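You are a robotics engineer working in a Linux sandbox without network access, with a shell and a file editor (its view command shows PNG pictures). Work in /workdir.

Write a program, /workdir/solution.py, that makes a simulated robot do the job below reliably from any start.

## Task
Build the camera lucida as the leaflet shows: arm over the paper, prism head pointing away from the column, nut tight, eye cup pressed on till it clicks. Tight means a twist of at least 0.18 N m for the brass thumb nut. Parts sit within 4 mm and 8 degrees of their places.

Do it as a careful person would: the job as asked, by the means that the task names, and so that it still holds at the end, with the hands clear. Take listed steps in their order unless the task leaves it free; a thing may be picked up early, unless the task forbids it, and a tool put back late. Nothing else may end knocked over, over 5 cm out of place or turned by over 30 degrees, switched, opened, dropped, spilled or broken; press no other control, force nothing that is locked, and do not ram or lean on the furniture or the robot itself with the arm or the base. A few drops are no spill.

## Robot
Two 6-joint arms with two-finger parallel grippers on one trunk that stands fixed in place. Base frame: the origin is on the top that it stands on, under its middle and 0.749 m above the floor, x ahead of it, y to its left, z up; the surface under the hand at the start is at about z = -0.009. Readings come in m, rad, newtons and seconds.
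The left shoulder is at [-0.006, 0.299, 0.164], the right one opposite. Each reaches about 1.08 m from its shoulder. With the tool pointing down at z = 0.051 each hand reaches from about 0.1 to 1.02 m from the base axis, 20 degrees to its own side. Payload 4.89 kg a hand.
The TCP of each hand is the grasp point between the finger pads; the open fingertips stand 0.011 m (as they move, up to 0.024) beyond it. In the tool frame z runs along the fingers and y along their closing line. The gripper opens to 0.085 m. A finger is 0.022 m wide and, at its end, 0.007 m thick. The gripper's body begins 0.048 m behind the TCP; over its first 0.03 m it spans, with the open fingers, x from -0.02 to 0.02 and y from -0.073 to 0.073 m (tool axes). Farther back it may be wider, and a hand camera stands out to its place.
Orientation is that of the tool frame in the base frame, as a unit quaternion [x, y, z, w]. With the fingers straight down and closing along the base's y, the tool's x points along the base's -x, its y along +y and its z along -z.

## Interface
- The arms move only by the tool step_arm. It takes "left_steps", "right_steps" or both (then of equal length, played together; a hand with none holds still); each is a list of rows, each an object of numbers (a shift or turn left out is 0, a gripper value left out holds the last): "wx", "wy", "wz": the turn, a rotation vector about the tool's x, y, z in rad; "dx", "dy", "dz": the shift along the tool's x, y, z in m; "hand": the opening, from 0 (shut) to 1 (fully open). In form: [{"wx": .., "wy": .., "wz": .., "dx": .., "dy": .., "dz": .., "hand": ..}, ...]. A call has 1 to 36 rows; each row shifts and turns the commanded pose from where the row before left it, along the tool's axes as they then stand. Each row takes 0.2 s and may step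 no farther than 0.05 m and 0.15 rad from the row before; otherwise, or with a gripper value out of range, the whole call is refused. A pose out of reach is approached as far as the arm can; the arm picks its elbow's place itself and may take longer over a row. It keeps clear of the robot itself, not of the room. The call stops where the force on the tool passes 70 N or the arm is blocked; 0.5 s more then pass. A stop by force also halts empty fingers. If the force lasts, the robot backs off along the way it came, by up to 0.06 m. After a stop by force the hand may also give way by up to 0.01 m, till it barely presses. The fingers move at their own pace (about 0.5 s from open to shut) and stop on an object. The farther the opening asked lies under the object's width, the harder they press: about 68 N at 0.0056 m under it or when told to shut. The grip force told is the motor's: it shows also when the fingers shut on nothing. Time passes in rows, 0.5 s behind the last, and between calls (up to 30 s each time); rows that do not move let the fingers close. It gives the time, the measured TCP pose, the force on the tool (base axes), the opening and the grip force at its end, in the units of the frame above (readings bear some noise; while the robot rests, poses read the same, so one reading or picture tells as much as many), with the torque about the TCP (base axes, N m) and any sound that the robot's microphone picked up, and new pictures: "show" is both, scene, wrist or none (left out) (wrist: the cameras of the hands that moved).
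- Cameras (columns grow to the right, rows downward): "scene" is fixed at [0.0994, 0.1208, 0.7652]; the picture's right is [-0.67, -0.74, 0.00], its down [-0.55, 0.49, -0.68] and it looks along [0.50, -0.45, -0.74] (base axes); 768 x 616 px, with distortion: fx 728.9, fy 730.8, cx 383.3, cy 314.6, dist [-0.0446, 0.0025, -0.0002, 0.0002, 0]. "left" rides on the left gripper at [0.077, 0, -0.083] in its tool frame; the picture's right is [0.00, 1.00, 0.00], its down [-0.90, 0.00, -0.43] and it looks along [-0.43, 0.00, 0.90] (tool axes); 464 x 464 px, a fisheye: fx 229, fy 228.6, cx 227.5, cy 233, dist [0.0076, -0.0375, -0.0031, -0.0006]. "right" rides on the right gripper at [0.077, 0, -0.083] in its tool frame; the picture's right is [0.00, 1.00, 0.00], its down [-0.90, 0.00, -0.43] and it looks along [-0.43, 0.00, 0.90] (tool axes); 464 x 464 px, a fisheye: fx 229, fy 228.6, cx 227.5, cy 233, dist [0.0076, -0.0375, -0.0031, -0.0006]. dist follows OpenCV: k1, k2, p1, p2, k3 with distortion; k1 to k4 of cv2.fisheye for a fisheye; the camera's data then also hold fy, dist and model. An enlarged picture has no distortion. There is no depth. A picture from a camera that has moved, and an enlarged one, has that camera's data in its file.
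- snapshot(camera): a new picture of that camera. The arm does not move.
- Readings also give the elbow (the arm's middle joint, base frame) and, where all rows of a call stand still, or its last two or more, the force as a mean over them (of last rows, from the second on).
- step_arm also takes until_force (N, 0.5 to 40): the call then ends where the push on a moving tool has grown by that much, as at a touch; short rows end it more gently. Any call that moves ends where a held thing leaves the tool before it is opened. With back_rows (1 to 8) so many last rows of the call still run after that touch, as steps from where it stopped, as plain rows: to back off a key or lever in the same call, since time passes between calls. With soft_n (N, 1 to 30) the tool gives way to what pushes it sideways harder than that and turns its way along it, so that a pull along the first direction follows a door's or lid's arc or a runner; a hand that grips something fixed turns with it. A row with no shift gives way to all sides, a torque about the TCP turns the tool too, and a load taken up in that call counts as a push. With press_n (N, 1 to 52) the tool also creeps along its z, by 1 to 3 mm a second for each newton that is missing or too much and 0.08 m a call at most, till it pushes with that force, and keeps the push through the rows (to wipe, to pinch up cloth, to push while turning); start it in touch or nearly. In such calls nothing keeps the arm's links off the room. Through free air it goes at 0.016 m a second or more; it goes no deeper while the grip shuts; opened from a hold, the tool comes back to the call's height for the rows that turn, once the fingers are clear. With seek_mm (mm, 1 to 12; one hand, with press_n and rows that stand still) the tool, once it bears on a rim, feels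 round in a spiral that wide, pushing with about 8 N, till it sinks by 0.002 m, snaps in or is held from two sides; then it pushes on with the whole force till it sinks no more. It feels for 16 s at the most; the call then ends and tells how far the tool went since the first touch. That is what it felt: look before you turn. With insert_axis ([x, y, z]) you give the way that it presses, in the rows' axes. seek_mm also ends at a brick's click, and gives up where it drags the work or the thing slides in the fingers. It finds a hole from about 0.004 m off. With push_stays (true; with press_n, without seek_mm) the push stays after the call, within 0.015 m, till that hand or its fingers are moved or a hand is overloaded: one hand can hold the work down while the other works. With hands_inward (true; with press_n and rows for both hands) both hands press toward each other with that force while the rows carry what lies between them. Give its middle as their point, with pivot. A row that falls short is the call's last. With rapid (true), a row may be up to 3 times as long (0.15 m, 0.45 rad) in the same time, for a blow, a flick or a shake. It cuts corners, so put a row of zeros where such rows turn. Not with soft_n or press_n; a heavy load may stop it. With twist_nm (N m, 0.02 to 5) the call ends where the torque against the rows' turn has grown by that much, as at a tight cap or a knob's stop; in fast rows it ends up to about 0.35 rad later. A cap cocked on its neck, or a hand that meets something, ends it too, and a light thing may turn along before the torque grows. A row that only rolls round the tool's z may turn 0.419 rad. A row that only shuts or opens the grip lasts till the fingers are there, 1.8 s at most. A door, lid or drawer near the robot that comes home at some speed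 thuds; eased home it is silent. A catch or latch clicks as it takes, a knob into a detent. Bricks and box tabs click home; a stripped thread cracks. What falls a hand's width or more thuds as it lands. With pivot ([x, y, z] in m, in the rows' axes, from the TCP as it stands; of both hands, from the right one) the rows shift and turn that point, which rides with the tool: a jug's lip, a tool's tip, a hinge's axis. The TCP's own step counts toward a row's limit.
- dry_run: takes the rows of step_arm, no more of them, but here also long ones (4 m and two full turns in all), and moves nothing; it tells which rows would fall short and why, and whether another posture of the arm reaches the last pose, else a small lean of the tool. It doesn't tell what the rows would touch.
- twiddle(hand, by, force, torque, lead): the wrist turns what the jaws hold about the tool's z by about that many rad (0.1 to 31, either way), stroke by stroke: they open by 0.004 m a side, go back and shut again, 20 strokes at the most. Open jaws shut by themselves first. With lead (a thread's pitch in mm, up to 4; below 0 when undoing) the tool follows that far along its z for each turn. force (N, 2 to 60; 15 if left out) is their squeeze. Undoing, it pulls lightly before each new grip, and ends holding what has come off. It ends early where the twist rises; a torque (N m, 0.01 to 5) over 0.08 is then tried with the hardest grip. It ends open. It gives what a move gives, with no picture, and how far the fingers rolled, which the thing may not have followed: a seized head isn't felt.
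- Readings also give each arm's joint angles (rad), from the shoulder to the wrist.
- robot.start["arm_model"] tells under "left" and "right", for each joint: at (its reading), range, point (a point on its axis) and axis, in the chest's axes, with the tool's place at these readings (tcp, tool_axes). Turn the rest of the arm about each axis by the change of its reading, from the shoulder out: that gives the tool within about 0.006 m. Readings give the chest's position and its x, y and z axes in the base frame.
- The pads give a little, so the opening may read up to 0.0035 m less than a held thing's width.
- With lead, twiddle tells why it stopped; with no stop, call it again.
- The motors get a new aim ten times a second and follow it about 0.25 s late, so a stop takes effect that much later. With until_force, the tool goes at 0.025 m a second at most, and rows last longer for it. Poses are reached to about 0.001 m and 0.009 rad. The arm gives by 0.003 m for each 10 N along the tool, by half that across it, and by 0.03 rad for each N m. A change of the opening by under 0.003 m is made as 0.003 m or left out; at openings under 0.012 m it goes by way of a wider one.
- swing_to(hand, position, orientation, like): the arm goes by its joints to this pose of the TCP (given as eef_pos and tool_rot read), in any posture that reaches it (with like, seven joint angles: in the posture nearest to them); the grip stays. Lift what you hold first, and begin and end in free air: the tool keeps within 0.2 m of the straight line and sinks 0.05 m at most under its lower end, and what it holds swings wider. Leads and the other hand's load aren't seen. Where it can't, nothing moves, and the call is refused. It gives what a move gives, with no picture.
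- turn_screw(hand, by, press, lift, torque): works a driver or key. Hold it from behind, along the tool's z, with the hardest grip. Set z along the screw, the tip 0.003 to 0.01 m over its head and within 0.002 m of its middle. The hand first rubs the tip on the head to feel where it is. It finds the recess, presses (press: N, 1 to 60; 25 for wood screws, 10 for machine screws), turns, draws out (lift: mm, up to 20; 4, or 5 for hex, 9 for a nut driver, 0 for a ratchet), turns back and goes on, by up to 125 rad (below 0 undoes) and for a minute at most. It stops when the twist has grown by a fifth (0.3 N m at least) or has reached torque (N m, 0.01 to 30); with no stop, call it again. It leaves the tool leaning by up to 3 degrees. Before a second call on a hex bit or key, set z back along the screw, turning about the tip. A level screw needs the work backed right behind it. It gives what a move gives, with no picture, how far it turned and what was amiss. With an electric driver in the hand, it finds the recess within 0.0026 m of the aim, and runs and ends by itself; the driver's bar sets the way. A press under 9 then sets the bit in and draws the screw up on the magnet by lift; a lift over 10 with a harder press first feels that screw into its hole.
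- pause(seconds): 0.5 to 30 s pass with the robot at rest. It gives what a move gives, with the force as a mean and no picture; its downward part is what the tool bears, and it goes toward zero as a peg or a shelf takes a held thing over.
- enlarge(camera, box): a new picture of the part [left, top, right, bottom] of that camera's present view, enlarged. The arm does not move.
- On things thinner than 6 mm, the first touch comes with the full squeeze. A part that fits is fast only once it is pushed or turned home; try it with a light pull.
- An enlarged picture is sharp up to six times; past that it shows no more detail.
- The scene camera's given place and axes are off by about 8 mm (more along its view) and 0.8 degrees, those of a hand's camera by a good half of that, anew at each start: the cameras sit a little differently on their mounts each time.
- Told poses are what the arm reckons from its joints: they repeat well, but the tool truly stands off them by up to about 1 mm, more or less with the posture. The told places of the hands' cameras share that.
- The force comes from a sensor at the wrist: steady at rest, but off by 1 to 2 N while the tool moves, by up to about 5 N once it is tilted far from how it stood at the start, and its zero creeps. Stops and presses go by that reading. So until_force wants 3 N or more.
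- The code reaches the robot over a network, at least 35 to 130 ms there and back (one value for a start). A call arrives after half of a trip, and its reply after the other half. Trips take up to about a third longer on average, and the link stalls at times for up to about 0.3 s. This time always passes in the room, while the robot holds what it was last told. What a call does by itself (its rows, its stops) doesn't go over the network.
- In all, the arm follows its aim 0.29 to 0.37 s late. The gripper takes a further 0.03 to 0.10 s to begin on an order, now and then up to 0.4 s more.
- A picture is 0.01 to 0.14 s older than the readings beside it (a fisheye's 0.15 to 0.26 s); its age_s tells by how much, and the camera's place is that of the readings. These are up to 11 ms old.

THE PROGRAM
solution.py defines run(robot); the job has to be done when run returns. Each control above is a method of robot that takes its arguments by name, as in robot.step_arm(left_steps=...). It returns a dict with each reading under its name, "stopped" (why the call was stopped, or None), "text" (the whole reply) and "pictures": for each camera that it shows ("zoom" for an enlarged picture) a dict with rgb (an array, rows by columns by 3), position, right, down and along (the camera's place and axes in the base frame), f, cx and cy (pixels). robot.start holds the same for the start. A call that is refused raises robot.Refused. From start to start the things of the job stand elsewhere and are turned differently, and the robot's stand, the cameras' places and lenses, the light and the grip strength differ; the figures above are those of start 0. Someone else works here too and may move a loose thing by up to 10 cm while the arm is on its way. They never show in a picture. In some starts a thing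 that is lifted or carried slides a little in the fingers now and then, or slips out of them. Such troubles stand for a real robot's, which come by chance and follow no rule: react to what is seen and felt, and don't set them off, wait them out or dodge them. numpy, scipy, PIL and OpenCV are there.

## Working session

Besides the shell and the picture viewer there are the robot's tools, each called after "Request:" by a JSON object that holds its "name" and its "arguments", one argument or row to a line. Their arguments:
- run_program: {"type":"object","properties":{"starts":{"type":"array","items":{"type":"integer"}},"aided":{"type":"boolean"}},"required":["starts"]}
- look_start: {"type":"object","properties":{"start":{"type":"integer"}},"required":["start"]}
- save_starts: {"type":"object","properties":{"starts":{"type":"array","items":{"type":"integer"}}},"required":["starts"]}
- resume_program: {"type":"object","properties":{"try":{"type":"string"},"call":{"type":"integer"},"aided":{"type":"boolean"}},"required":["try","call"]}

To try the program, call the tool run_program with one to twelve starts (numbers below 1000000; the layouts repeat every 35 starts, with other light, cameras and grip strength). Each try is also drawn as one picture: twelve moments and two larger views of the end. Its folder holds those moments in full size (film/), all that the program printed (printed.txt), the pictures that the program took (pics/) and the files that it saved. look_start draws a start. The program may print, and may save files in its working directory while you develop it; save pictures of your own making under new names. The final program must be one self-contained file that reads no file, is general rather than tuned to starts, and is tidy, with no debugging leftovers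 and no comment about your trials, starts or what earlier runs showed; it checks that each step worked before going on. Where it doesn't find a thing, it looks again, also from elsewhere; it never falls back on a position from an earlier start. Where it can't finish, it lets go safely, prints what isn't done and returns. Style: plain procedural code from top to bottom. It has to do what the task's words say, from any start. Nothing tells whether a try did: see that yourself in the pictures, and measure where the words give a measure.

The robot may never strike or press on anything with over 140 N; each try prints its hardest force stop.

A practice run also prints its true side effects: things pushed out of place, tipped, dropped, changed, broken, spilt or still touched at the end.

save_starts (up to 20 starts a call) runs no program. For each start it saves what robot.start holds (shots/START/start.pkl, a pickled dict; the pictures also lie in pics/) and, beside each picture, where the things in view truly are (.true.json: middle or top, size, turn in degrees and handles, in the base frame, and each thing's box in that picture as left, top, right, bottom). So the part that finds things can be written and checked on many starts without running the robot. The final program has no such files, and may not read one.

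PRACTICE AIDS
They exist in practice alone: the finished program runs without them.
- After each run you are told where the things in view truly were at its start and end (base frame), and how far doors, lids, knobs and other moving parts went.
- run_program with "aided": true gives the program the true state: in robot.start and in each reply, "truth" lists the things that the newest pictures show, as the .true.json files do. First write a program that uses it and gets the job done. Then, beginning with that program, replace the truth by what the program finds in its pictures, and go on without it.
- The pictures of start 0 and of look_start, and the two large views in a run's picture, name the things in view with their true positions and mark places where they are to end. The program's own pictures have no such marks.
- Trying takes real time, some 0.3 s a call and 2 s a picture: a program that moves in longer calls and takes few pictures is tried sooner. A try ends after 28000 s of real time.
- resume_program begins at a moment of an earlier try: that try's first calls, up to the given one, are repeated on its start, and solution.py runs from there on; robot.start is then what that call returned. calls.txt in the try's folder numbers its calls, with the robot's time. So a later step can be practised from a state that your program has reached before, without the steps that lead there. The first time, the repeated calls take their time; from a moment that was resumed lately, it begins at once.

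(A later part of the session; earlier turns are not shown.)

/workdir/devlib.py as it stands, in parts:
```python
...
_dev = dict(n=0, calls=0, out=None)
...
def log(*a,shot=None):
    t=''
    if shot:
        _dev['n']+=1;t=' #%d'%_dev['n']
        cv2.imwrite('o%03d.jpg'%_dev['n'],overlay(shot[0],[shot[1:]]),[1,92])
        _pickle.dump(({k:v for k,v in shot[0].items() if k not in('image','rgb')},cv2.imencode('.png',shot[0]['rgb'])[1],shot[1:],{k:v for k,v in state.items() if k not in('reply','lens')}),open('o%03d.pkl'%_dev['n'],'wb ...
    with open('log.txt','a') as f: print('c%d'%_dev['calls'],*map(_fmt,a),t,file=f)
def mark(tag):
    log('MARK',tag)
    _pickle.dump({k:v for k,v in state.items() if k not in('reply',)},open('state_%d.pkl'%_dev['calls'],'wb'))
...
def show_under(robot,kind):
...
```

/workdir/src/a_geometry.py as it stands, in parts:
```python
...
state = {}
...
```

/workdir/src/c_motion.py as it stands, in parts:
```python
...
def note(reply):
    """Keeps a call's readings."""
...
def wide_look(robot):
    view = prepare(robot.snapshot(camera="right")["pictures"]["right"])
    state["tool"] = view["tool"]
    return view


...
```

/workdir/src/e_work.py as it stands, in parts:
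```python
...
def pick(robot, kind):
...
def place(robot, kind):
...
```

```bash
cd /workdir && cat src/e_work.py devlib.py build.py mont.py
```

```text
# ---------------------------------------------------------------- picking and placing

# How each part is gripped: where along its x, the height of the fingertips on it, its width there.
GRIPS = {"column": (0, 93, 24), "arm": (32, 2, 26), "nut": (0, 3, 26), "head": (-4, 7, 30), "cup": (0, 3, 26)}
IN_HAND = (2, 0.3, 1, 0.004, 0.03, 0.01)
STAND_OFF = 55


def grips(kind, pose, lean=0):
    x, height, width = sized(GRIPS[kind])
    count = max(SYMMETRY[kind], 2)
    tips = frame((x, 0, max(height, 2 + 11 * abs(np.sin(lean)))))
    return [pose @ tips @ spin(2 * np.pi * k / count) @ DOWN @ frame(turn=(0, lean, 0)) @ along_z(-fingertip(width))
            for k in range(count)]


def check_hold(robot):
    kind = state["held"]
    view = close_look(robot, corners(kind, state["tool"] @ state["hold"]))
    pose, quality = fit(kind, view["tool"] @ state["hold"], [view], IN_HAND, axes=view["tool"])
    log("hold", kind, quality, "opening", state["opening"], "change", inv(view["tool"] @ state["hold"]) @ pose, shot=(view, kind, pose))
    state["hold"], state["poses"][kind] = inv(view["tool"]) @ pose, pose


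def pick(robot, kind):
    width = sized(GRIPS[kind][2])
    set_opening(robot, width + 20)
    tool = best_of(robot, grips(kind, state["poses"][kind]), width + 20, STAND_OFF, [kind])
    travel(robot, tool @ along_z(-STAND_OFF))
    rough = state["poses"][kind]
    view = close_look(robot, corners(kind, rough), 15)
    pose, quality = pin_down(view, kind, rough, 8, (2, 2, 1, 0.01, 0.01, 0.1) if kind == "column" else ON_TABLE)
    log("pick", kind, quality, pose, shot=(view, kind, pose))
    tool = pose @ inv(rough) @ tool
    move(robot, [tool @ along_z(-STAND_OFF + 8), tool], 15)
    set_opening(robot, width - (2.5 if kind == "cup" else 8))
    state.update(held=kind, hold=inv(tool) @ pose)
    check_hold(robot)
    move(robot, [raised(tool, 35)])
    check_hold(robot)


def place(robot, kind):
    base, origin, depth = STEPS[kind]
    depth = sized(depth)
    seat = state["poses"][base] @ frame(sized(origin))
    tools = [seat @ spin(2 * np.pi * k / SYMMETRY[kind]) @ inv(state["hold"]) for k in range(SYMMETRY[kind])]
    tool = best_of(robot, tools, state["opening"] + 12, depth + 10, list(STEPS))
    on_base = inv(state["poses"][base]) @ tool @ state["hold"]
    peek = best_of(robot, [raised(tool, depth + 15) @ frame((0, y, 0)) for y in (-35, 35)], state["opening"])
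    travel(robot, peek)
    check_hold(robot)
    rough = state["poses"][base]
    view = close_look(robot, socket_end(rough) if base == "board" else corners(base, rough))
    pose, quality = pin_down(view, base, rough, 8, ON_TABLE if base == "board" else (2, 2, 0.5, 0.01, 0.01, 0.05))
    log("base", base, quality, pose, "change", inv(rough) @ pose, shot=(view, base, pose))
    state["poses"][base] = pose
    seat = pose @ on_base
    move(robot, [seat @ along_z(depth + 8) @ inv(state["hold"])])
    check_hold(robot)
    stopped = play(robot, [seat @ along_z(h) @ inv(state["hold"]) for h in np.arange(depth + 6, -4, -2)], until_force=5)
    log("down", stopped, inv(seat) @ state["tool"] @ state["hold"], state["reply"]["right_contact_force"])
    if kind == "cup":
        log("press", note(robot.step_arm(right_steps=[{}] * 10, press_n=30)), inv(seat) @ state["tool"] @ state["hold"])
    if kind == "nut":
        for _ in range(5):
            log("twiddle", note(robot.twiddle(hand="right", by=20, force=20, torque=0.25, lead=1.0)), inv(seat) @ state["tool"] @ state["hold"])
            view = close_look(robot, corners(kind, state["tool"] @ state["hold"]))
            pose, quality = fit(kind, state["tool"] @ state["hold"], [view], (2, 2, 4, 0.01, 0.01, 0.01), 4)
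            log("nut at", quality, inv(seat) @ pose, shot=(view, kind, pose))
            if state["reply"]["stopped"]:
                break
    else:
        check_hold(robot)
    set_opening(robot, sized(GRIPS[kind][2]) + 14)
    state["held"] = None
    move(robot, [state["tool"] @ along_z(-STAND_OFF)])
    view = close_look(robot, corners(kind, seat), 15)
    pose, quality = pin_down(view, kind, seat, 6, (2, 2, 3, 0.02, 0.02, 0.05))
    log("placed", kind, quality, pose, "off", inv(seat) @ pose, shot=(view, kind, pose))
    state["poses"][kind] = pose @ spin(-yaw_of(on_base))
    scene_shot(robot, middle(kind, pose))


def run(robot):
    state.clear()
    state.update(poses={}, leaflets=[], held=None, mount=np.eye(4), scale=USUAL_SCALE, table=-5.0, calibrated=False,
                 lens=robot.start["pictures"]["right"],
                 base=1000 * np.add(robot.start["chest position"], robot.start["arm_model"]["right"]["point"][0]))
    note(robot.start)
    park_left_arm(robot)
    move(robot, [raised(state["tool"], max(350 - state["tool"][2, 3], 0)), raised(lookout(0), 70)])
    state["leaflets"] = find_leaflets(survey(robot, ["board", "column"], 3))
    calibrate(robot)
    survey(robot, list(STEPS))
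    for kind in STEPS:
        mark(kind)
        pick(robot, kind)
        if kind in ("head", "cup", "column", "nut"):
            show_under(robot, kind)
        place(robot, kind)


# ---- development only
import pickle as _pickle, sys as _sys
_dev = dict(n=0, calls=0, out=None)
def overlay(view,items,k=1):
    im=cv2.resize(np.ascontiguousarray(view['rgb'][...,::-1]),None,fx=k,fy=k,interpolation=cv2.INTER_CUBIC)
    for kind,pose in items:
        m=match_edges(view,kind,pose,1.2)
        for p,w,e in zip(project(view,apply(pose,sized(m[0]))),m[3],m[4]):
            cv2.circle(im,tuple(int(x) for x in((p+.5)*k-.5)*16),18,(255,0,255) if w>.2 and e<.42 else (255,255,0),-1,cv2.LINE_AA,4)
    return im
def _fmt(x):
    if isinstance(x,dict): return str({k.replace('right_',''):v for k,v in x.items() if not any(t in k for t in('left_','truth','pictures','text','chest','joint','elbow','eef','tool_rot','time_s')) and v is not None})
    if isinstance(x,np.ndarray) and x.shape==(4,4): return '<%.2f %.2f %.2f|%.1f %.1f %.1f>'%(*x[:3,3],np.degrees(np.arcsin(np.clip(x[0,2],-1,1))),np.degrees(np.arcsin(np.clip(x[1,2],-1,1))),np.degrees(yaw_of(x)))+('' if x[2,2]>0 else 'v')
    if isinstance(x,(np.ndarray,list,tuple)): return '['+' '.join(_fmt(v) for v in np.atleast_1d(x).tolist())+']' if isinstance(x,np.ndarray) else '['+' '.join(map(_fmt,x))+']'
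    if isinstance(x,(float,np.floating)): return '%.2f'%x
    return str(x)
def log(*a,shot=None):
    t=''
    if shot:
        _dev['n']+=1;t=' #%d'%_dev['n']
        cv2.imwrite('o%03d.jpg'%_dev['n'],overlay(shot[0],[shot[1:]]),[1,92])
        _pickle.dump(({k:v for k,v in shot[0].items() if k not in('image','rgb')},cv2.imencode('.png',shot[0]['rgb'])[1],shot[1:],{k:v for k,v in state.items() if k not in('reply','lens')}),open('o%03d.pkl'%_dev['n'],'wb'))
    with open('log.txt','a') as f: print('c%d'%_dev['calls'],*map(_fmt,a),t,file=f)
def mark(tag):
    log('MARK',tag)
    _pickle.dump({k:v for k,v in state.items() if k not in('reply',)},open('state_%d.pkl'%_dev['calls'],'wb'))
def scene_shot(robot,P,h=52):
    c=_dev['scene'];d=P/1e3-c['position'];z=d@c['along']
    u,v=np.clip([c['cx']+c['f']*(d@c['right'])/z,c['cy']+c['f']*(d@c['down'])/z],h,[768-h,616-h])
    r=robot.enlarge(camera='scene',box=[int(u-h),int(v-h),int(u+h),int(v+h)])['pictures']['zoom']
    _dev['n']+=1;cv2.imwrite('o%03d.jpg'%_dev['n'],r['rgb'][...,::-1]);log('scene #%d'%_dev['n']);return r
def show_under(robot,kind):
    back=state['tool'];P=np.array([480,-230,260.]);d=_dev['scene']['position']*1e3-P;a=np.arctan2(d[1],d[0])
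    up=frame(P)@DOWN;travel(robot,up)
    for tilt in(1.9,1.7,1.5,1.3):
        t=frame(P,tilt*np.array([np.sin(a),-np.cos(a),0]))@DOWN
        if reachable(robot,[t]): break
    play(robot,through([t],25,0.07)+[t,t])
    r=scene_shot(robot,apply(t@state['hold'],(0,0,0)))
    _pickle.dump((r,state['tool']@state['hold'],state['scale']),open('under_%s.pkl'%kind,'wb'))
    play(robot,through([up],25,0.07)+[up,up]);check_hold(robot)
class _Spy:
    def __init__(s,r): s.r=r;s.start=r.start;s.Refused=r.Refused
    def __getattr__(s,n):
        def call(**k):
            r=getattr(s.r,n)(**k);_dev['calls']+=1
            if n=='dry_run':
                if 'dry' not in _dev or 'short' in r['text']: log('dry',r['text'][:110]);_dev['dry']=1
            elif n=='step_arm':
                x={a:b for a,b in r.items() if b and not any(t in a for t in('left_','right_','truth','pictures','text','chest','joints allow','time_s'))}
                if x: log('  !',str(x)[:400])
            return r
        return call
if 'run' in globals():
    _run=run
    def run(robot):
        _dev['scene']=robot.start['pictures'].get('scene')
        _run(_Spy(robot))
import sys,glob,re
s=''.join(open(f).read() for f in sorted(glob.glob('src/*.py')))
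if 'final' in sys.argv: s=re.sub(r'(?m)^ *(log|mark|scene_shot)\(.*\n','',s)
else: s+=open('devlib.py').read()
for a in sys.argv[1:]:
    if a.endswith('.py'): s+=open(a).read()
compile(s,'solution.py','exec');open('solution.py','w').write(s)
import sys,cv2,numpy as np
def mont(files,out,cols=3,w=640):
    ims=[]
    for f in files:
        im=cv2.imread(f) if isinstance(f,str) else f
        im=cv2.resize(im,(w,int(im.shape[0]*w/im.shape[1])),interpolation=cv2.INTER_AREA if w<im.shape[1] else cv2.INTER_CUBIC)
        if isinstance(f,str): cv2.putText(im,f[-28:],(5,15),0,0.5,(0,255,255),1)
        ims.append(im)
    h=max(i.shape[0] for i in ims)
    rows=(len(ims)+cols-1)//cols
    M=np.zeros((rows*h,cols*w,3),np.uint8)
    for k,i in enumerate(ims): M[k//cols*h:k//cols*h+i.shape[0],k%cols*w:k%cols*w+w]=i
    cv2.imwrite(out,M)
if __name__=='__main__': mont(sys.argv[4:],sys.argv[1],int(sys.argv[2]),int(sys.argv[3]))
```

View /workdir/start0/pics/000_scene.png

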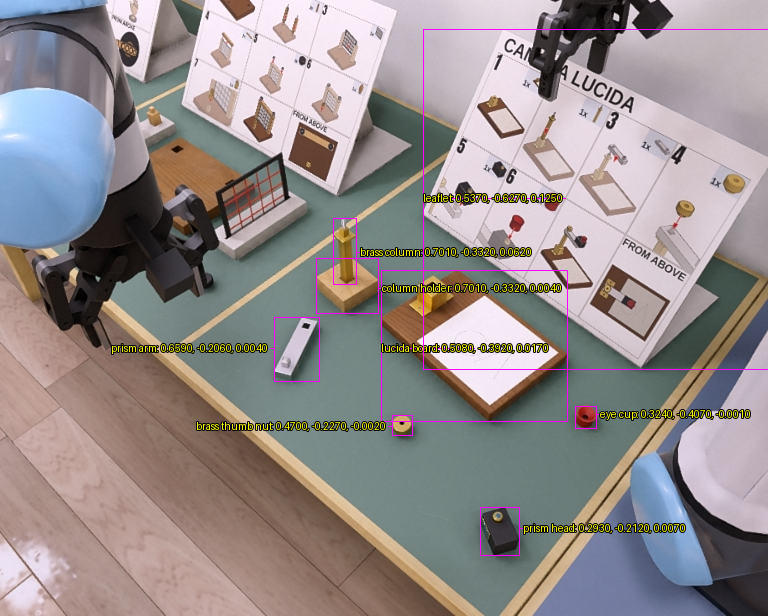

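```bash
cd /workdir && cat runs/009_start8/log.txt | cut -c1-260 | tail -40; ls runs/009_start8; cat tab.txt | head -12; cat shots/8/pics/*scene*.true.json | head -80
```

```text
c6 spot column 0.34 0.04 <253.98 -492.46 -5.25|0.0 -0.0 11.6>  #3
c7 spot column 0.33 0.26 <628.27 -303.67 0.48|-0.1 -0.8 12.5>  #4
c10 spot column 0.36 0.00 <505.26 -402.67 -5.00|0.0 0.0 12.0>  #5
c13 spot column 0.55 0.92 <765.23 -263.63 4.86|-0.1 -0.3 78.4>  #6
c14 dry every row is in reach 
c16 calib view 0 0 203.90 0.94 <646.80 -338.15 -0.52|0.0 -0.6 -167.7>  #7
c19 calib view -2.40 0 103.90 0.86 <653.32 -332.41 -2.05|0.6 0.0 -167.7>  #8
c22 calib view -0.80 0 103.90 0.96 <650.25 -338.96 -1.88|0.4 -0.2 -167.7>  #9
c25 calib view 0.80 0 103.90 0.94 <644.13 -335.99 -1.91|-0.2 -0.2 -167.8>  #10
c28 calib view 2.40 0 103.90 0.88 <647.10 -329.90 -1.76|-0.0 0.4 -167.8>  #11
c31 calib view 1.57 -0.50 97.78 0.90 <644.85 -329.49 -3.20|-0.4 0.4 -167.6>  #12
c34 calib view 0 0.40 99.95 0.91 <649.37 -339.01 -1.41|-0.4 -0.5 -167.9>  #13
c34 calibrated [5.54 -0.76 5.13] [2.80 -4.22 -5.96] 969.00 <648.76 -334.42 -8.59|0.0 0.0 -167.6> 0.27 [0.94 0.71 0.91 0.93 0.89 0.85 0.91] 
c37 spot column 0.33 0.11 <642.76 -378.65 -2.38|0.1 0.2 11.5>  #14
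c38 spot column 0.32 0.24 <251.22 -470.24 -8.58|-0.0 -0.0 8.9>  #15
c39 spot column 0.30 0.24 <625.62 -300.67 -2.19|0.1 -0.1 12.9>  #16
c40 spot arm 0.56 0.93 <604.21 -200.49 -8.89|0.0 0.0 171.1>  #17
c41 spot nut 0.67 0.66 <321.14 -361.93 -8.63|-0.0 -0.0 0.0>  #18
c42 spot head 0.57 0.71 <416.71 -170.15 -8.68|-0.0 -0.0 109.3>  #19
c43 spot cup 0.69 0.65 <356.69 -124.21 -8.62|-0.0 0.0 0.4>  #20
c46 spot column 0.28 0.18 <499.05 -392.85 -2.55|0.0 -0.4 11.8>  #21
c49 spot column 0.54 0.93 <766.59 -259.21 -4.20|0.0 0.1 78.6>  #22
c49 MARK column 
c53 pick column 0.96 <766.47 -259.99 -3.57|0.1 -0.1 78.7>  #23
c56 hold column 0.95 opening 23.30 change <0.58 -0.28 0.29|-0.3 0.3 -0.3>  #24
c58 hold column 0.86 opening 23.30 change <0.17 0.90 -0.10|-0.1 -0.5 -0.1>  #25
c60 dry right hand would fall short: row 5, 6 (row 5: joint 4 at its end (1 is at the shoulder); short by 0.002 m and  
c61 dry right hand would fall short: row 6 (row 6: joint 4 at its end (1 is at the shoulder); short by 0.001 m and 0.1 
c63   ! {'stopped': 'stopped in row 5 (right hand): the held thing left the tool; the commanded pose is now the measured one', 'heard': 'thud', 'stopped in row 5 (right hand)': 'the held thing left the tool; the commanded pose is now the measured one'} 
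c64 scene #26 
c66 hold column 0.30 opening 15.10 change <-0.12 0.19 -0.03|0.0 -0.0 0.0>  #27
c70 hold column 0.21 opening 14.90 change <-0.02 0.08 0.02|-0.0 -0.2 0.0>  #28
c71 base board 0.96 <649.05 -334.46 -8.63|0.0 -0.0 -167.6> change <-0.28 0.11 -0.05|-0.0 0.0 -0.1>  #29
c73 hold column 0.37 opening 14.90 change <0.34 3.49 -0.23|-0.0 -0.7 -0.0>  #30
c74 down None <-0.02 -0.67 -3.22|0.2 0.2 0.1> [0.50 0.10 0.50] 
c75 hold column 0.30 opening 14.90 change <0.01 0.52 -0.21|-0.1 0.0 -0.1>  #31
c78 placed column 0.08 <655.85 -333.01 13.10|0.1 -0.1 99.2> off <-0.02 -6.94 0.41|-0.1 -0.1 -3.2>  #32
c79 scene #33 
c79 MARK arm 
c83 pick arm 0.89 <604.52 -200.22 -9.14|0.0 0.0 171.5>  #34
calls.txt
film
film.png
log.txt
o001.jpg
o001.pkl
o002.jpg
o002.pkl
o003.jpg
o003.pkl
o004.jpg
o004.pkl
o005.jpg
o005.pkl
o006.jpg
o006.pkl
o007.jpg
o007.pkl
o008.jpg
o008.pkl
o009.jpg
o009.pkl
o010.jpg
o010.pkl
o011.jpg
o011.pkl
o012.jpg
o012.pkl
o013.jpg
o013.pkl
o014.jpg
o014.pkl
o015.jpg
o015.pkl
o016.jpg
o016.pkl
o017.jpg
o017.pkl
o018.jpg
o018.pkl
o019.jpg
o019.pkl
o020.jpg
o020.pkl
o021.jpg
o021.pkl
o022.jpg
o022.pkl
o023.jpg
o023.pkl
o024.jpg
o024.pkl
o025.jpg
o025.pkl
o026.jpg
o027.jpg
o027.pkl
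o028.jpg
o028.pkl
o029.jpg
o029.pkl
o030.jpg
o030.pkl
o031.jpg
o031.pkl
o032.jpg
o032.pkl
o033.jpg
o034.jpg
o034.pkl
pics
printed.txt
solution.py
state_49.pkl
state_79.pkl
under_column.pkl
0 [0.5608, -0.0068, 0.3038] [0.5399, -0.5627, 0.3191] [0.0994 0.1208 0.7652] [ 0.5012 -0.4527 -0.7375]
     lucida board [0.508, -0.392, 0.017] [0.214, 0.149, 0.052] 178.0 0 [-0.009, 0.043]
     brass column [0.701, -0.332, 0.062] [0.022, 0.022, 0.132] 179.0 0 [-0.004, 0.128]
     prism arm [0.659, -0.206, 0.004] [0.099, 0.024, 0.027] 121.0 0 [-0.009, 0.018]
     prism head [0.293, -0.212, 0.007] [0.041, 0.028, 0.033] -25.0 0 [-0.009, 0.023]
     brass thumb nut [0.47, -0.227, -0.002] [0.024, 0.024, 0.015] -43.0 0 [-0.009, 0.006]
     eye cup [0.324, -0.407, -0.001] [0.024, 0.024, 0.016] 43.0 0 [-0.009, 0.007]
     leaflet [0.537, -0.627, 0.125] [0.425, 0.195, 0.268] 180.0 0 [-0.009, 0.259]
     column holder [0.701, -0.332, 0.004] [0.065, 0.065, 0.026] 179.0 0 [-0.009, 0.017]
1 [0.3838, -0.0586, 0.3057] [0.205, -0.7865, 0.3011] [ 1.1711 -0.3411  0.6702] [-0.8121 -0.0398 -0.5822]
     lucida board [0.457, -0.489, 0.021] [0.225, 0.157, 0.055] 176.0 0 [-0.006, 0.048]
     brass column [0.663, -0.578, 0.069] [0.023, 0.023, 0.139] 147.0 0 [0.0, 0.138]
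{"time_s": 0.0, "things": [{"name": "lucida board", "centre": [0.565, -0.353, 0.018], "size": [0.224, 0.156, 0.055], "yaw": -168.0, "tilt": 0, "foot_top_z": [-0.009, 0.045], "box": [175, 344, 360, 484]}, {"name": "brass column", "centre": [0.766, -0.26, 0.066], "size": [0.023, 0.023, 0.138], "yaw": 168.0, "tilt": 0, "foot_top_z": [-0.003, 0.135], "box": [217, 438, 255, 545]}, {"name": "prism arm", "centre": [0.566, -0.195, 0.005], "size": [0.104, 0.025, 0.028], "yaw": 171.0, "tilt": 0, "foot_top_z": [-0.009, 0.019], "box": [357, 413, 425, 481]}, {"name": "prism head", "centre": [0.417, -0.17, 0.008], "size": [0.043, 0.029, 0.034], "yaw": 109.0, "tilt": 0, "foot_top_z": [-0.009, 0.025], "box": [441, 364, 475, 396]}, {"name": "brass thumb nut", "centre": [0.32, -0.361, -0.001], "size": [0.025, 0.025, 0.016], "yaw": -123.0, "tilt": 0, "foot_top_z": [-0.009, 0.006], "box": [350, 308, 367, 324]}, {"name": "eye cup", "centre": [0.357, -0.123, -0.001], "size": [0.025, 0.025, 0.017], "yaw": -4.0, "tilt": 0, "foot_top_z": [-0.009, 0.007], "box": [496, 358, 515, 378]}, {"name": "leaflet", "centre": [0.595, -0.58, 0.129], "size": [0.439, 0.201, 0.277], "yaw": -167.0, "tilt": 0, "foot_top_z": [-0.009, 0.268], "box": [-14, 124, 249, 513]}, {"name": "column holder", "centre": [0.766, -0.26, 0.004], "size": [0.068, 0.068, 0.027], "yaw": 168.0, "tilt": 0, "foot_top_z": [-0.009, 0.018], "box": [193, 503, 296, 595]}]}
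```

```bash
cd /workdir && python3 - <<'E'
s=open('src/e_work.py').read()
s=s.replace('''        if kind in ("head", "cup", "column", "nut"):
            show_under(robot, kind)
''','')
open('src/e_work.py','w').write(s)
E
python3 build.py
```

```text
(no output)
```

Request:
{"name": "run_program", "arguments": {
  "starts": [8],
  "aided": true
}}

```text
start 8: the program crashed; ended at 83 s after 57 calls; force stops 0; side effects: none; picture: runs/010_start8/film.png
truly, at the start (base frame, m): lucida board middle [0.565, -0.353, 0.018], turned -168.0 degrees; brass column middle [0.766, -0.26, 0.066], turned 168.0 degrees; prism arm middle [0.566, -0.195, 0.005], turned 171.0 degrees; prism head middle [0.417, -0.17, 0.008], turned 109.0 degrees; brass thumb nut middle [0.32, -0.361, -0.001], turned -123.0 degrees; eye cup middle [0.357, -0.123, -0.001], turned -4.0 degrees; leaflet middle [0.595, -0.58, 0.129], turned -167.0 degrees; column holder middle [0.766, -0.26, 0.004], turned 168.0 degrees
truly, at the end (base frame, m): lucida board middle [0.565, -0.353, 0.018], turned -168.0 degrees; brass column middle [0.815, -0.269, 0.057], turned 168.0 degrees; prism arm middle [0.566, -0.195, 0.005], turned 171.0 degrees; prism head middle [0.417, -0.17, 0.008], turned 109.0 degrees; brass thumb nut middle [0.32, -0.361, -0.001], turned -123.0 degrees; eye cup middle [0.357, -0.123, -0.001], turned -4.0 degrees; column holder middle [0.766, -0.26, 0.004], turned 168.0 degrees; grid pane middle [0.909, -0.27, 0.05], turned -81.0 degrees; pane holder middle [0.907, -0.271, 0.003], turned -171.0 degrees; black thumb nut middle [0.851, -0.138, -0.001], turned -171.0 degrees; black thumb nut middle [0.917, -0.138, -0.001], turned -171.0 degrees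; grid frame base middle [1.077, -0.224, 0.003], turned -171.0 degrees; leaflet middle [0.595, -0.58, 0.129], turned -167.0 degrees; top rail middle [1.058, -0.101, -0.001], turned -169.0 degrees; leaflet middle [1.115, -0.475, 0.129], turned -171.0 degrees
Traceback (most recent call last):
  File "solution.py", line 878, in run
    _run(_Spy(robot))
    ~~~~^^^^^^^^^^^^^
  File "solution.py", line 817, in run
    pick(robot, kind)
    ~~~~^^^^^^^^^^^^^
  File "solution.py", line 758, in pick
    move(robot, [raised(tool, 35)])
    ~~~~^^^^^^^^^^^^^^^^^^^^^^^^^^^
  File "solution.py", line 544, in move
    raise Failed(f"the arm did not arrive ({stopped or 'out of reach'})")
<run_path>.Failed: the arm did not arrive (stopped in row 6 (right hand): the held thing left the tool; the commanded pose is now the measured one)
```

```bash
cd /workdir && tail -8 runs/010_start8/log.txt | cut -c1-260; tail -12 runs/010_start8/calls.txt | cut -c1-300; python3 mont.py m1.png 3 500 runs/010_start8/o022.jpg runs/010_start8/o023.jpg runs/010_start8/o024.jpg
```

```text
c42 spot head 0.58 0.72 <416.14 -170.05 -8.71|-0.0 -0.0 109.3>  #19
c43 spot cup 0.68 0.63 <356.11 -123.97 -8.61|-0.0 0.0 0.3>  #20
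c46 spot column 0.31 0.17 <498.70 -393.06 -2.75|0.2 -0.6 12.1>  #21
c49 spot column 0.56 0.93 <766.87 -259.06 -4.28|-0.0 0.0 78.6>  #22
c49 MARK column 
c53 pick column 0.97 <766.02 -259.99 -3.55|0.1 -0.1 78.5>  #23
c56 hold column 0.94 opening 23.30 change <0.16 0.58 0.54|-0.1 0.3 -0.1>  #24
c57   ! {'stopped': 'stopped in row 6 (right hand): the held thing left the tool; the commanded pose is now the measured one', 'stopped in row 6 (right hand)': 'the held thing left the tool; the commanded pose is now the measured one'} 
46 67.6 s enlarge
47 71.8 s step_arm
48 71.9 s snapshot
49 72.1 s enlarge
50 73.7 s step_arm
51 73.8 s dry_run
52 76.5 s step_arm
53 76.6 s enlarge
54 79.4 s step_arm
55 81.1 s step_arm
56 81.2 s enlarge
57 83.2 s step_arm
```

View /workdir/runs/010_start8/film.png

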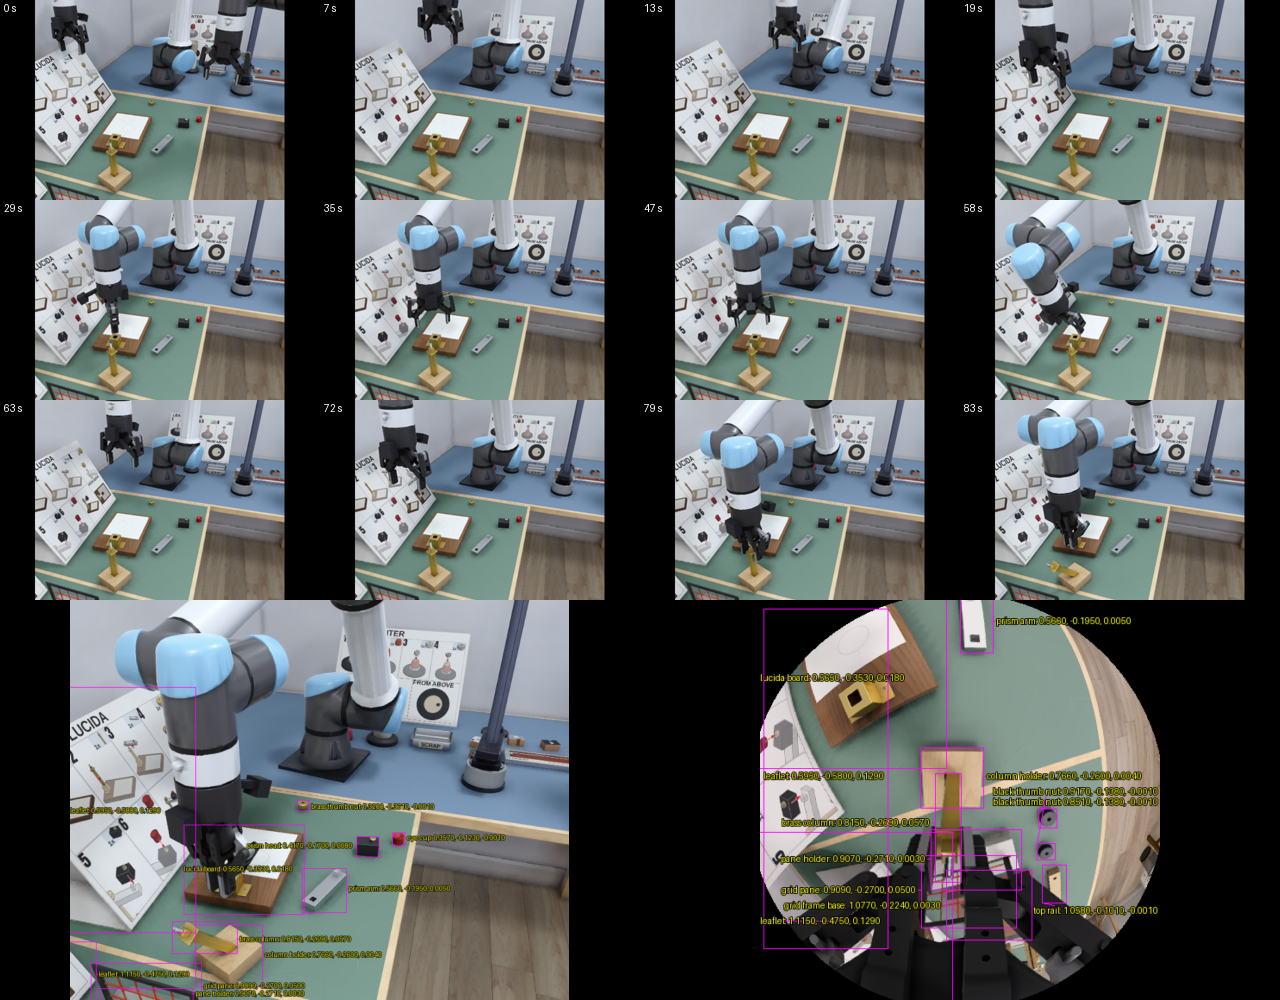

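View /workdir/m1.png

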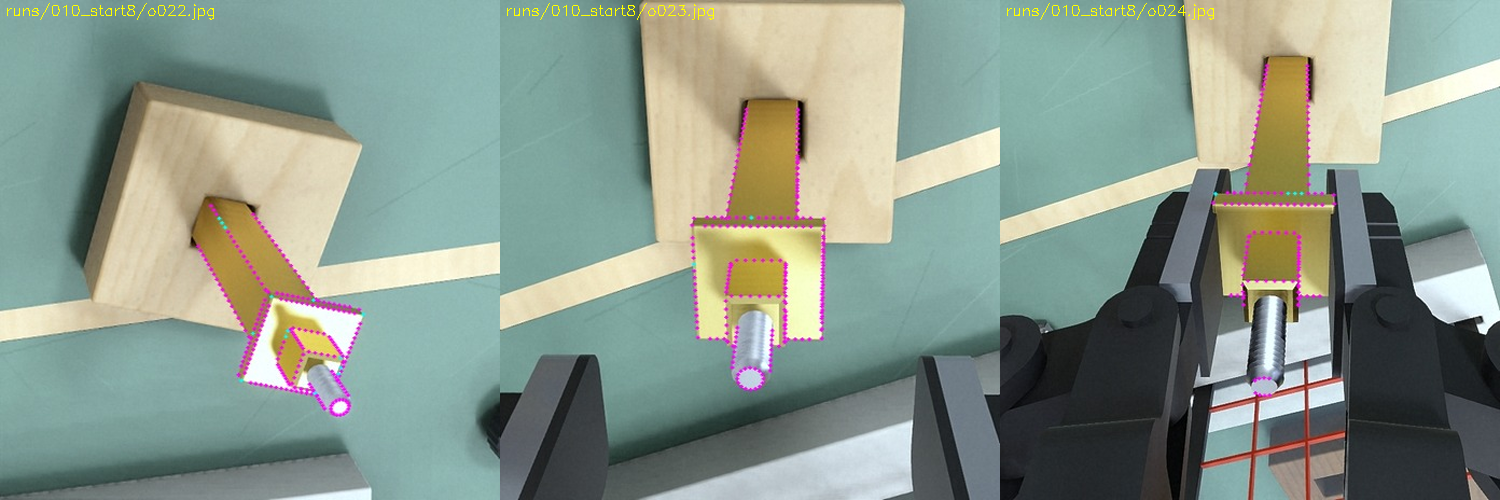

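Request:
{"name": "run_program", "arguments": {
  "starts": [0,2,7],
  "aided": true
}}

```text
start 0: the program crashed; ended at 330 s after 122 calls; force stops 0; side effects: none; picture: runs/011_start0/film.png
truly, at the start (base frame, m): lucida board middle [0.508, -0.392, 0.017], turned 178.0 degrees; brass column middle [0.701, -0.332, 0.062], turned 179.0 degrees; prism arm middle [0.659, -0.206, 0.004], turned 121.0 degrees; prism head middle [0.293, -0.212, 0.007], turned -25.0 degrees; brass thumb nut middle [0.47, -0.227, -0.002], turned -43.0 degrees; eye cup middle [0.324, -0.407, -0.001], turned 43.0 degrees; leaflet middle [0.537, -0.627, 0.125], turned 180.0 degrees; column holder middle [0.701, -0.332, 0.004], turned 179.0 degrees
truly, at the end (base frame, m): lucida board middle [0.507, -0.392, 0.017], turned 178.0 degrees; brass column middle [0.589, -0.395, 0.077], turned 178.0 degrees; prism arm middle [0.551, -0.394, 0.128], turned 178.0 degrees; prism head middle [0.29, -0.216, 0.007], turned -1.0 degrees; brass thumb nut middle [0.588, -0.395, 0.137], turned -170.0 degrees; eye cup middle [0.324, -0.407, -0.001], turned 43.0 degrees; column holder middle [0.701, -0.332, 0.004], turned 179.0 degrees
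Traceback (most recent call last):
  File "solution.py", line 878, in run
    _run(_Spy(robot))
    ~~~~^^^^^^^^^^^^^
  File "solution.py", line 817, in run
    pick(robot, kind)
    ~~~~^^^^^^^^^^^^^
  File "solution.py", line 758, in pick
    move(robot, [raised(tool, 35)])
    ~~~~^^^^^^^^^^^^^^^^^^^^^^^^^^^
  File "solution.py", line 544, in move
    raise Failed(f"the arm did not arrive ({stopped or 'out of reach'})")
<run_path>.Failed: the arm did not arrive (stopped in row 7 (right hand): the held thing left the tool; the commanded pose is now the measured one)

start 2: the program crashed; ended at 39 s after 17 calls; force stops 0; side effects: none; picture: runs/011_start2/film.png
truly, at the start (base frame, m): lucida board middle [0.464, -0.479, 0.023], turned 169.0 degrees; brass column middle [0.651, -0.563, 0.071], turned -171.0 degrees; prism arm middle [0.544, -0.267, 0.01], turned 55.0 degrees; prism head middle [0.306, -0.397, 0.013], turned 105.0 degrees; brass thumb nut middle [0.641, -0.392, 0.003], turned -161.0 degrees; eye cup middle [0.291, -0.472, 0.004], turned 107.0 degrees; leaflet middle [0.464, -0.731, 0.13], turned -180.0 degrees
truly, at the end (base frame, m): lucida board middle [0.464, -0.479, 0.023], turned 169.0 degrees; brass column middle [0.651, -0.563, 0.071], turned -171.0 degrees; prism arm middle [0.544, -0.267, 0.01], turned 55.0 degrees; prism head middle [0.306, -0.397, 0.013], turned 105.0 degrees; brass thumb nut middle [0.641, -0.392, 0.003], turned -161.0 degrees; eye cup middle [0.291, -0.472, 0.004], turned 107.0 degrees; column holder middle [0.651, -0.563, 0.009], turned -171.0 degrees; grid pane middle [0.843, -0.495, 0.054], turned -97.0 degrees; pane holder middle [0.841, -0.495, 0.008], turned 173.0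 degrees; black thumb nut middle [0.822, -0.352, 0.003], turned 173.0 degrees; leaflet middle [0.464, -0.731, 0.13], turned -180.0 degrees; black thumb nut middle [0.885, -0.369, 0.003], turned 173.0 degrees; grid frame base middle [1.017, -0.495, 0.007], turned 173.0 degrees
Traceback (most recent call last):
  File "solution.py", line 878, in run
    _run(_Spy(robot))
    ~~~~^^^^^^^^^^^^^
  File "solution.py", line 812, in run
    state["leaflets"] = find_leaflets(survey(robot, ["board", "column"], 3))
                                      ~~~~~~^^^^^^^^^^^^^^^^^^^^^^^^^^^^^^^
  File "solution.py", line 667, in survey
    raise Failed("not found: " + ", ".join(missing))
<run_path>.Failed: not found: board

start 7: the program crashed; ended at 38 s after 22 calls; force stops 0; side effects: none; picture: runs/011_start7/film.png
truly, at the start (base frame, m): lucida board middle [0.582, -0.329, 0.024], turned -166.0 degrees; brass column middle [0.773, -0.23, 0.072], turned -168.0 degrees; prism arm middle [0.778, -0.103, 0.01], turned -97.0 degrees; prism head middle [0.315, -0.166, 0.013], turned 29.0 degrees; brass thumb nut middle [0.551, -0.163, 0.004], turned -29.0 degrees; eye cup middle [0.629, -0.151, 0.005], turned -111.0 degrees; leaflet middle [0.539, -0.547, 0.12], turned -169.0 degrees
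truly, at the end (base frame, m): lucida board middle [0.582, -0.329, 0.024], turned -166.0 degrees; brass column middle [0.773, -0.23, 0.072], turned -168.0 degrees; prism arm middle [0.778, -0.103, 0.01], turned -97.0 degrees; prism head middle [0.315, -0.166, 0.013], turned 29.0 degrees; brass thumb nut middle [0.551, -0.163, 0.004], turned -29.0 degrees; eye cup middle [0.629, -0.151, 0.005], turned -111.0 degrees; leaflet middle [0.539, -0.547, 0.12], turned -169.0 degrees; column holder middle [0.773, -0.23, 0.01], turned -168.0 degrees; grid pane middle [0.932, -0.26, 0.051], turned -80.0 degrees; pane holder middle [0.93, -0.26, 0.008], turned -170.0 degrees
Traceback (most recent call last):
  File "solution.py", line 878, in run
    _run(_Spy(robot))
    ~~~~^^^^^^^^^^^^^
  File "solution.py", line 812, in run
    state["leaflets"] = find_leaflets(survey(robot, ["board", "column"], 3))
                                      ~~~~~~^^^^^^^^^^^^^^^^^^^^^^^^^^^^^^^
  File "solution.py", line 667, in survey
    raise Failed("not found: " + ", ".join(missing))
<run_path>.Failed: not found: board
```

```bash
cd /workdir && grep -n "calibrated" -A200 runs/011_start0/log.txt | grep -v spot | cut -c1-520; cat runs/011_start2/log.txt runs/011_start7/log.txt | grep board
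```

```text
11:c30 calibrated [0.99 0.25 6.69] [-0.83 -7.57 2.14] 925.34 <589.37 -395.14 -7.58|0.0 0.1 178.2> 0.28 [0.96 0.89 0.90 0.93 0.89 0.91 0.97] 
21-c43 MARK column 
22-c47 pick column 0.89 <701.86 -332.57 -2.69|0.0 0.0 -1.4>  #19
23-c50 hold column 0.93 opening 22.10 change <-0.42 0.38 0.28|0.0 -0.2 -0.2>  #20
24-c52 hold column 0.95 opening 22.10 change <-0.63 0.06 0.06|0.3 -0.0 -0.0>  #21
25-c56 hold column 0.92 opening 22.10 change <0.06 0.02 -0.16|0.1 -0.0 0.0>  #22
26-c57 base board 0.96 <589.25 -395.04 -7.78|0.0 -0.0 178.2> change <0.12 -0.10 -0.20|-0.0 0.0 -0.1>  #23
27-c59 hold column 0.86 opening 22.10 change <-0.02 0.02 -0.10|0.1 -0.0 0.0>  #24
28-c60   ! {'stopped': "stopped in row 21 (right hand): the force on the tool changed by as much as was asked; the commanded pose now lies on the row's line, as far along as the tool got", 'stopped in row 21 (right hand)': "the force on the tool changed by as much as was asked; the commanded pose now lies on the row's line, as far along as the tool got"} 
29-c60 down stopped in row 21 (right hand): the force on the tool changed by as much as was asked; the commanded pose now lies on the row's line, as far along as the tool got <0.30 0.21 0.17|0.0 0.1 0.0> [-0.20 -0.30 0.50] 
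30-c61 hold column 0.75 opening 22.10 change <0.45 0.01 0.00|-0.2 -0.0 0.0>  #25
31-c64 placed column 0.88 <589.65 -395.19 12.12|0.0 0.0 -2.1> off <0.40 -0.12 -0.45|0.0 0.1 -0.2>  #26
32-c65 scene #27 
33-c65 MARK arm 
34-c69 pick arm 0.93 <677.95 -237.99 -8.07|0.0 -0.0 121.0>  #28
35-c72 hold arm 0.83 opening 23.90 change <0.00 0.04 -0.09|-0.0 0.0 -0.1>  #29
36-c74 hold arm 0.82 opening 23.90 change <-0.00 0.05 0.01|0.0 -0.0 -0.0>  #30
37-c78 hold arm 0.90 opening 23.90 change <-0.49 0.18 -0.39|0.3 -0.0 -0.1>  #31
38-c79 base column 0.80 <590.46 -395.76 12.12|0.0 -0.0 176.2> change <-0.83 0.54 0.00|-0.0 0.0 -1.7>  #32
39-c81 hold arm 0.90 opening 23.90 change <-0.00 0.05 -0.09|-0.0 -0.0 -0.0>  #33
40-c82   ! {'stopped': "stopped in row 20 (right hand): the force on the tool changed by as much as was asked; the commanded pose now lies on the row's line, as far along as the tool got", 'stopped in row 20 (right hand)': "the force on the tool changed by as much as was asked; the commanded pose now lies on the row's line, as far along as the tool got"} 
41-c82 down stopped in row 20 (right hand): the force on the tool changed by as much as was asked; the commanded pose now lies on the row's line, as far along as the tool got <0.31 -0.44 0.75|0.1 -0.1 0.1> [0.00 -0.10 0.30] 
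42-c83 hold arm 0.89 opening 23.90 change <-0.05 0.00 0.05|0.1 -0.0 -0.0>  #34
43-c86 placed arm 0.88 <588.14 -394.58 116.85|-1.7 0.1 178.2> off <2.44 -1.05 1.46|1.7 -0.0 1.9>  #35
44-c87 scene #36 
45-c87 MARK nut 
46-c91 pick nut 0.91 <469.98 -227.22 -7.89|0.0 -0.0 0.0>  #37
47-c94 hold nut 0.91 opening 23.70 change <-0.24 0.02 -0.52|0.0 0.0 0.0>  #38
48-c96 hold nut 0.95 opening 23.70 change <-0.07 0.05 0.17|-0.0 -0.0 -0.0>  #39
49-c100 hold nut 0.92 opening 23.70 change <0.03 0.00 -0.02|-0.0 -0.0 0.0>  #40
50-c101 base arm 0.90 <588.16 -394.70 116.75|-1.8 0.1 178.0> change <-0.02 0.12 -0.10|0.1 0.0 -0.2>  #41
51-c103 hold nut 0.91 opening 23.70 change <0.01 -0.00 -0.00|-0.0 -0.0 0.0>  #42
52-c104   ! {'stopped': "stopped in row 12 (right hand): the force on the tool changed by as much as was asked; the commanded pose now lies on the row's line, as far along as the tool got", 'stopped in row 12 (right hand)': "the force on the tool changed by as much as was asked; the commanded pose now lies on the row's line, as far along as the tool got"} 
53-c104 down stopped in row 12 (right hand): the force on the tool changed by as much as was asked; the commanded pose now lies on the row's line, as far along as the tool got <0.46 0.55 5.63|0.2 -0.1 -0.4> [0.60 -0.30 1.20] 
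54-c105 twiddle {'contact_force': [-1.0, -0.5, 0.4], 'mean force': [-0.62, -0.52, 0.25], 'wrist_torque': [0.06, -0.14, 0.01], 'gripper_width': 0.0351, 'grip_force': 0.0, 'fingers rolled': 18.5, 'strokes': 7} <0.48 -1.07 3.35|-0.0 0.1 -159.4> 
55-c106 nut at 0.67 <0.71 -1.15 3.79|0.3 0.0 -159.4>  #43
56-c107 twiddle {'contact_force': [-0.1, -0.4, 0.5], 'mean force': [0.23, -0.72, 0.51], 'wrist_torque': [0.03, -0.03, 0.03], 'gripper_width': 0.0351, 'grip_force': 0.0, 'fingers rolled': 15.708, 'strokes': 6} <0.06 -0.62 -0.23|-0.1 0.2 -159.0> 
57-c108 nut at 0.71 <0.86 -0.13 1.45|0.2 0.2 -158.9>  #44
58-c109 twiddle {'stopped': 'the twist at the wrist rose to the torque asked for', 'contact_force': [-0.5, -0.7, 0.4], 'mean force': [-0.41, -0.55, 0.54], 'wrist_torque': [0.06, -0.06, 0.01], 'gripper_width': 0.0351, 'grip_force': 0.0, 'fingers rolled': 5.288, 'strokes': 4} <1.26 -1.42 -0.79|0.4 0.7 -60.5> 
59-c110 nut at 0.75 <0.21 -0.92 -0.18|0.6 0.3 -60.4>  #45
60-c113 placed nut 0.77 <587.89 -394.76 132.13|-1.5 0.2 -2.1> off <0.21 -0.08 1.50|0.2 0.1 -0.0>  #46
61-c114 scene #47 
62-c114 MARK head 
63-c118 pick head 0.88 <292.73 -211.89 -8.18|-0.0 -0.0 -24.9>  #48
64-c121 hold head 0.90 opening 28.10 change <-0.08 0.05 -0.94|0.8 -0.0 -0.1>  #49
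65-c122   ! {'stopped': 'stopped in row 7 (right hand): the held thing left the tool; the commanded pose is now the measured one', 'stopped in row 7 (right hand)': 'the held thing left the tool; the commanded pose is now the measured one'} 
c4 spot board 0.58 0.48 <551.79 -491.36 7.30|-0.1 0.3 169.3>  #1
c7 spot board 0.45 0.30 <560.39 -496.37 -8.80|-0.1 -0.2 168.5>  #3
c7 spot board 0.27 0.11 <306.95 -803.62 -2.60|0.1 0.1 84.9>  #4
c9 spot board 0.49 0.39 <556.24 -490.26 8.43|-0.3 0.1 169.6>  #5
c11 spot board 0.55 0.46 <554.13 -490.61 2.18|-0.1 0.2 169.2>  #6
c13 spot board 0.56 0.17 <557.36 -499.47 -6.54|0.0 0.2 168.3>  #7
c15 spot board 0.55 0.43 <548.62 -494.40 8.32|-0.1 -0.1 169.3>  #8
c15 spot board 0.29 0.23 <349.93 -693.75 -5.07|-0.2 0.1 -176.3>  #9
c17 spot board 0.60 0.55 <554.36 -493.89 7.84|-0.1 0.1 169.4>  #10
c4 spot board 0.53 0.23 <672.92 -312.46 -8.21|-0.1 -0.3 -167.5>  #1
c4 spot board 0.30 0.11 <416.91 -533.08 -0.36|-0.0 -0.0 -169.3>  #2
c9 spot board 0.29 0.11 <368.52 -543.73 -2.07|-0.1 0.1 3.0>  #6
c13 spot board 0.58 0.44 <669.36 -312.49 6.53|-0.0 0.0 -166.3>  #9
c16 spot board 0.57 0.24 <665.93 -309.46 7.47|-0.2 0.3 -166.3>  #11
c18 spot board 0.39 0.10 <671.53 -315.90 -5.00|0.1 -0.0 -164.2>  #12
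c18 spot board 0.29 0.08 <422.25 -545.32 -7.99|0.0 -0.0 13.0>  #13
c22 spot board 0.60 0.34 <669.68 -317.26 5.34|0.1 -0.2 -166.6>  #14
```

View /workdir/runs/011_start0/film.png

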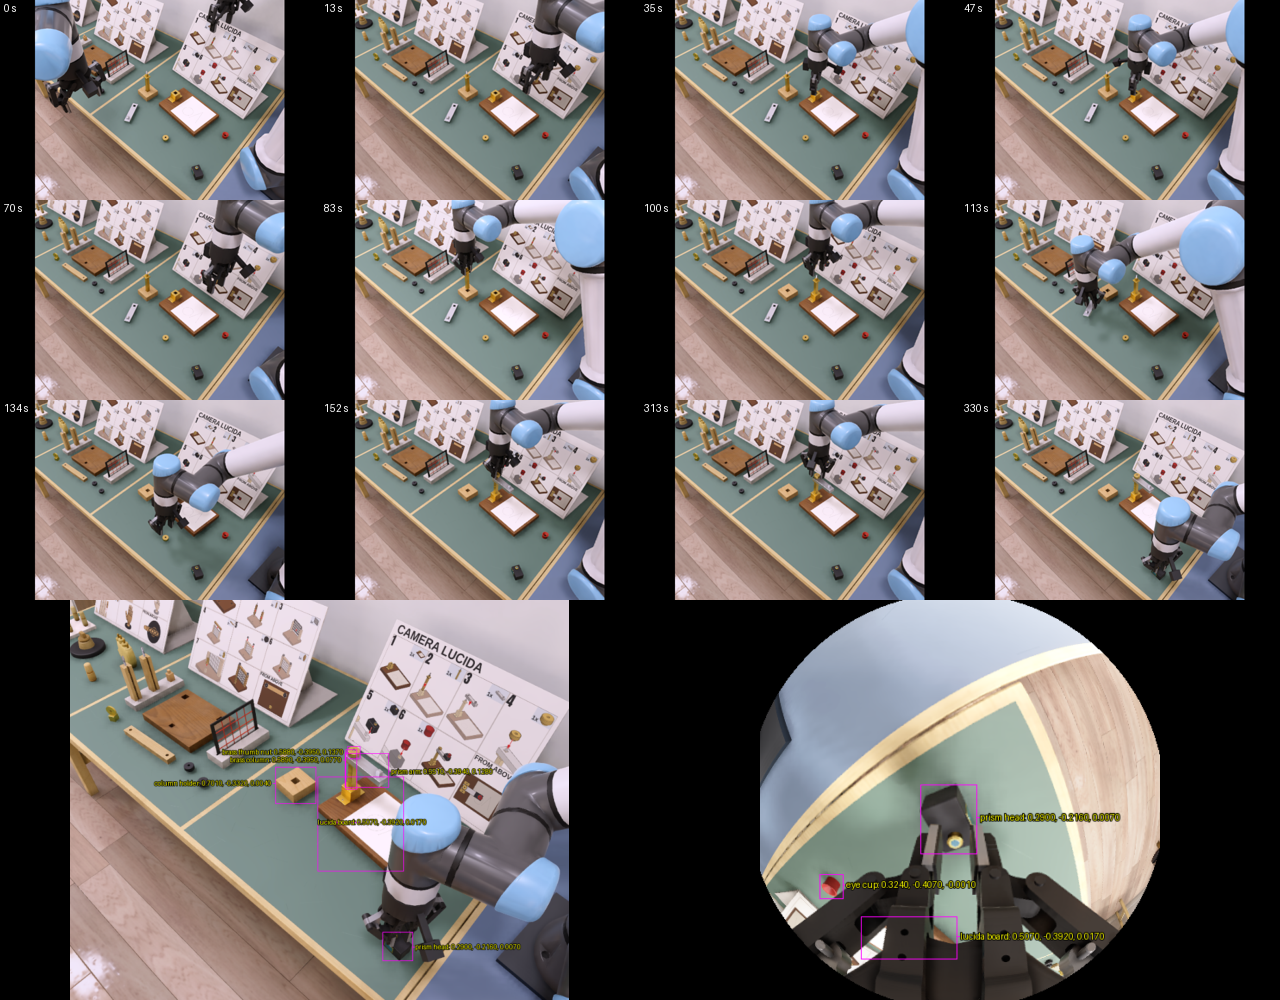

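```bash
cd /workdir && cat > r1.py <<'E'
def _run(robot):
    state.clear(); state.update(_pickle.load(open('/workdir/runs/011_start0/state_114.pkl','rb')))
    tool=state['tool']
    if 'right_eef_pos' in robot.start: note(robot.start)
    r=robot.snapshot(camera='scene'); _dev['scene']=r['pictures']['scene']
    log(str(r.get('truth')))
    wide_look(robot)
    for kind in ('head','cup'):
        mark(kind); pick(robot,kind)
        if kind=='head': show_under(robot,kind)
        place(robot,kind)
    r=robot.snapshot(camera='scene'); log(str(r.get('truth')))
E
python3 build.py r1.py; sed -n 110,116p runs/011_start0/calls.txt
```

```text
110 313.4 s enlarge
111 314.8 s step_arm
112 317.0 s step_arm
113 317.1 s enlarge
114 317.3 s enlarge
115 318.9 s step_arm
116 319.0 s dry_run
```

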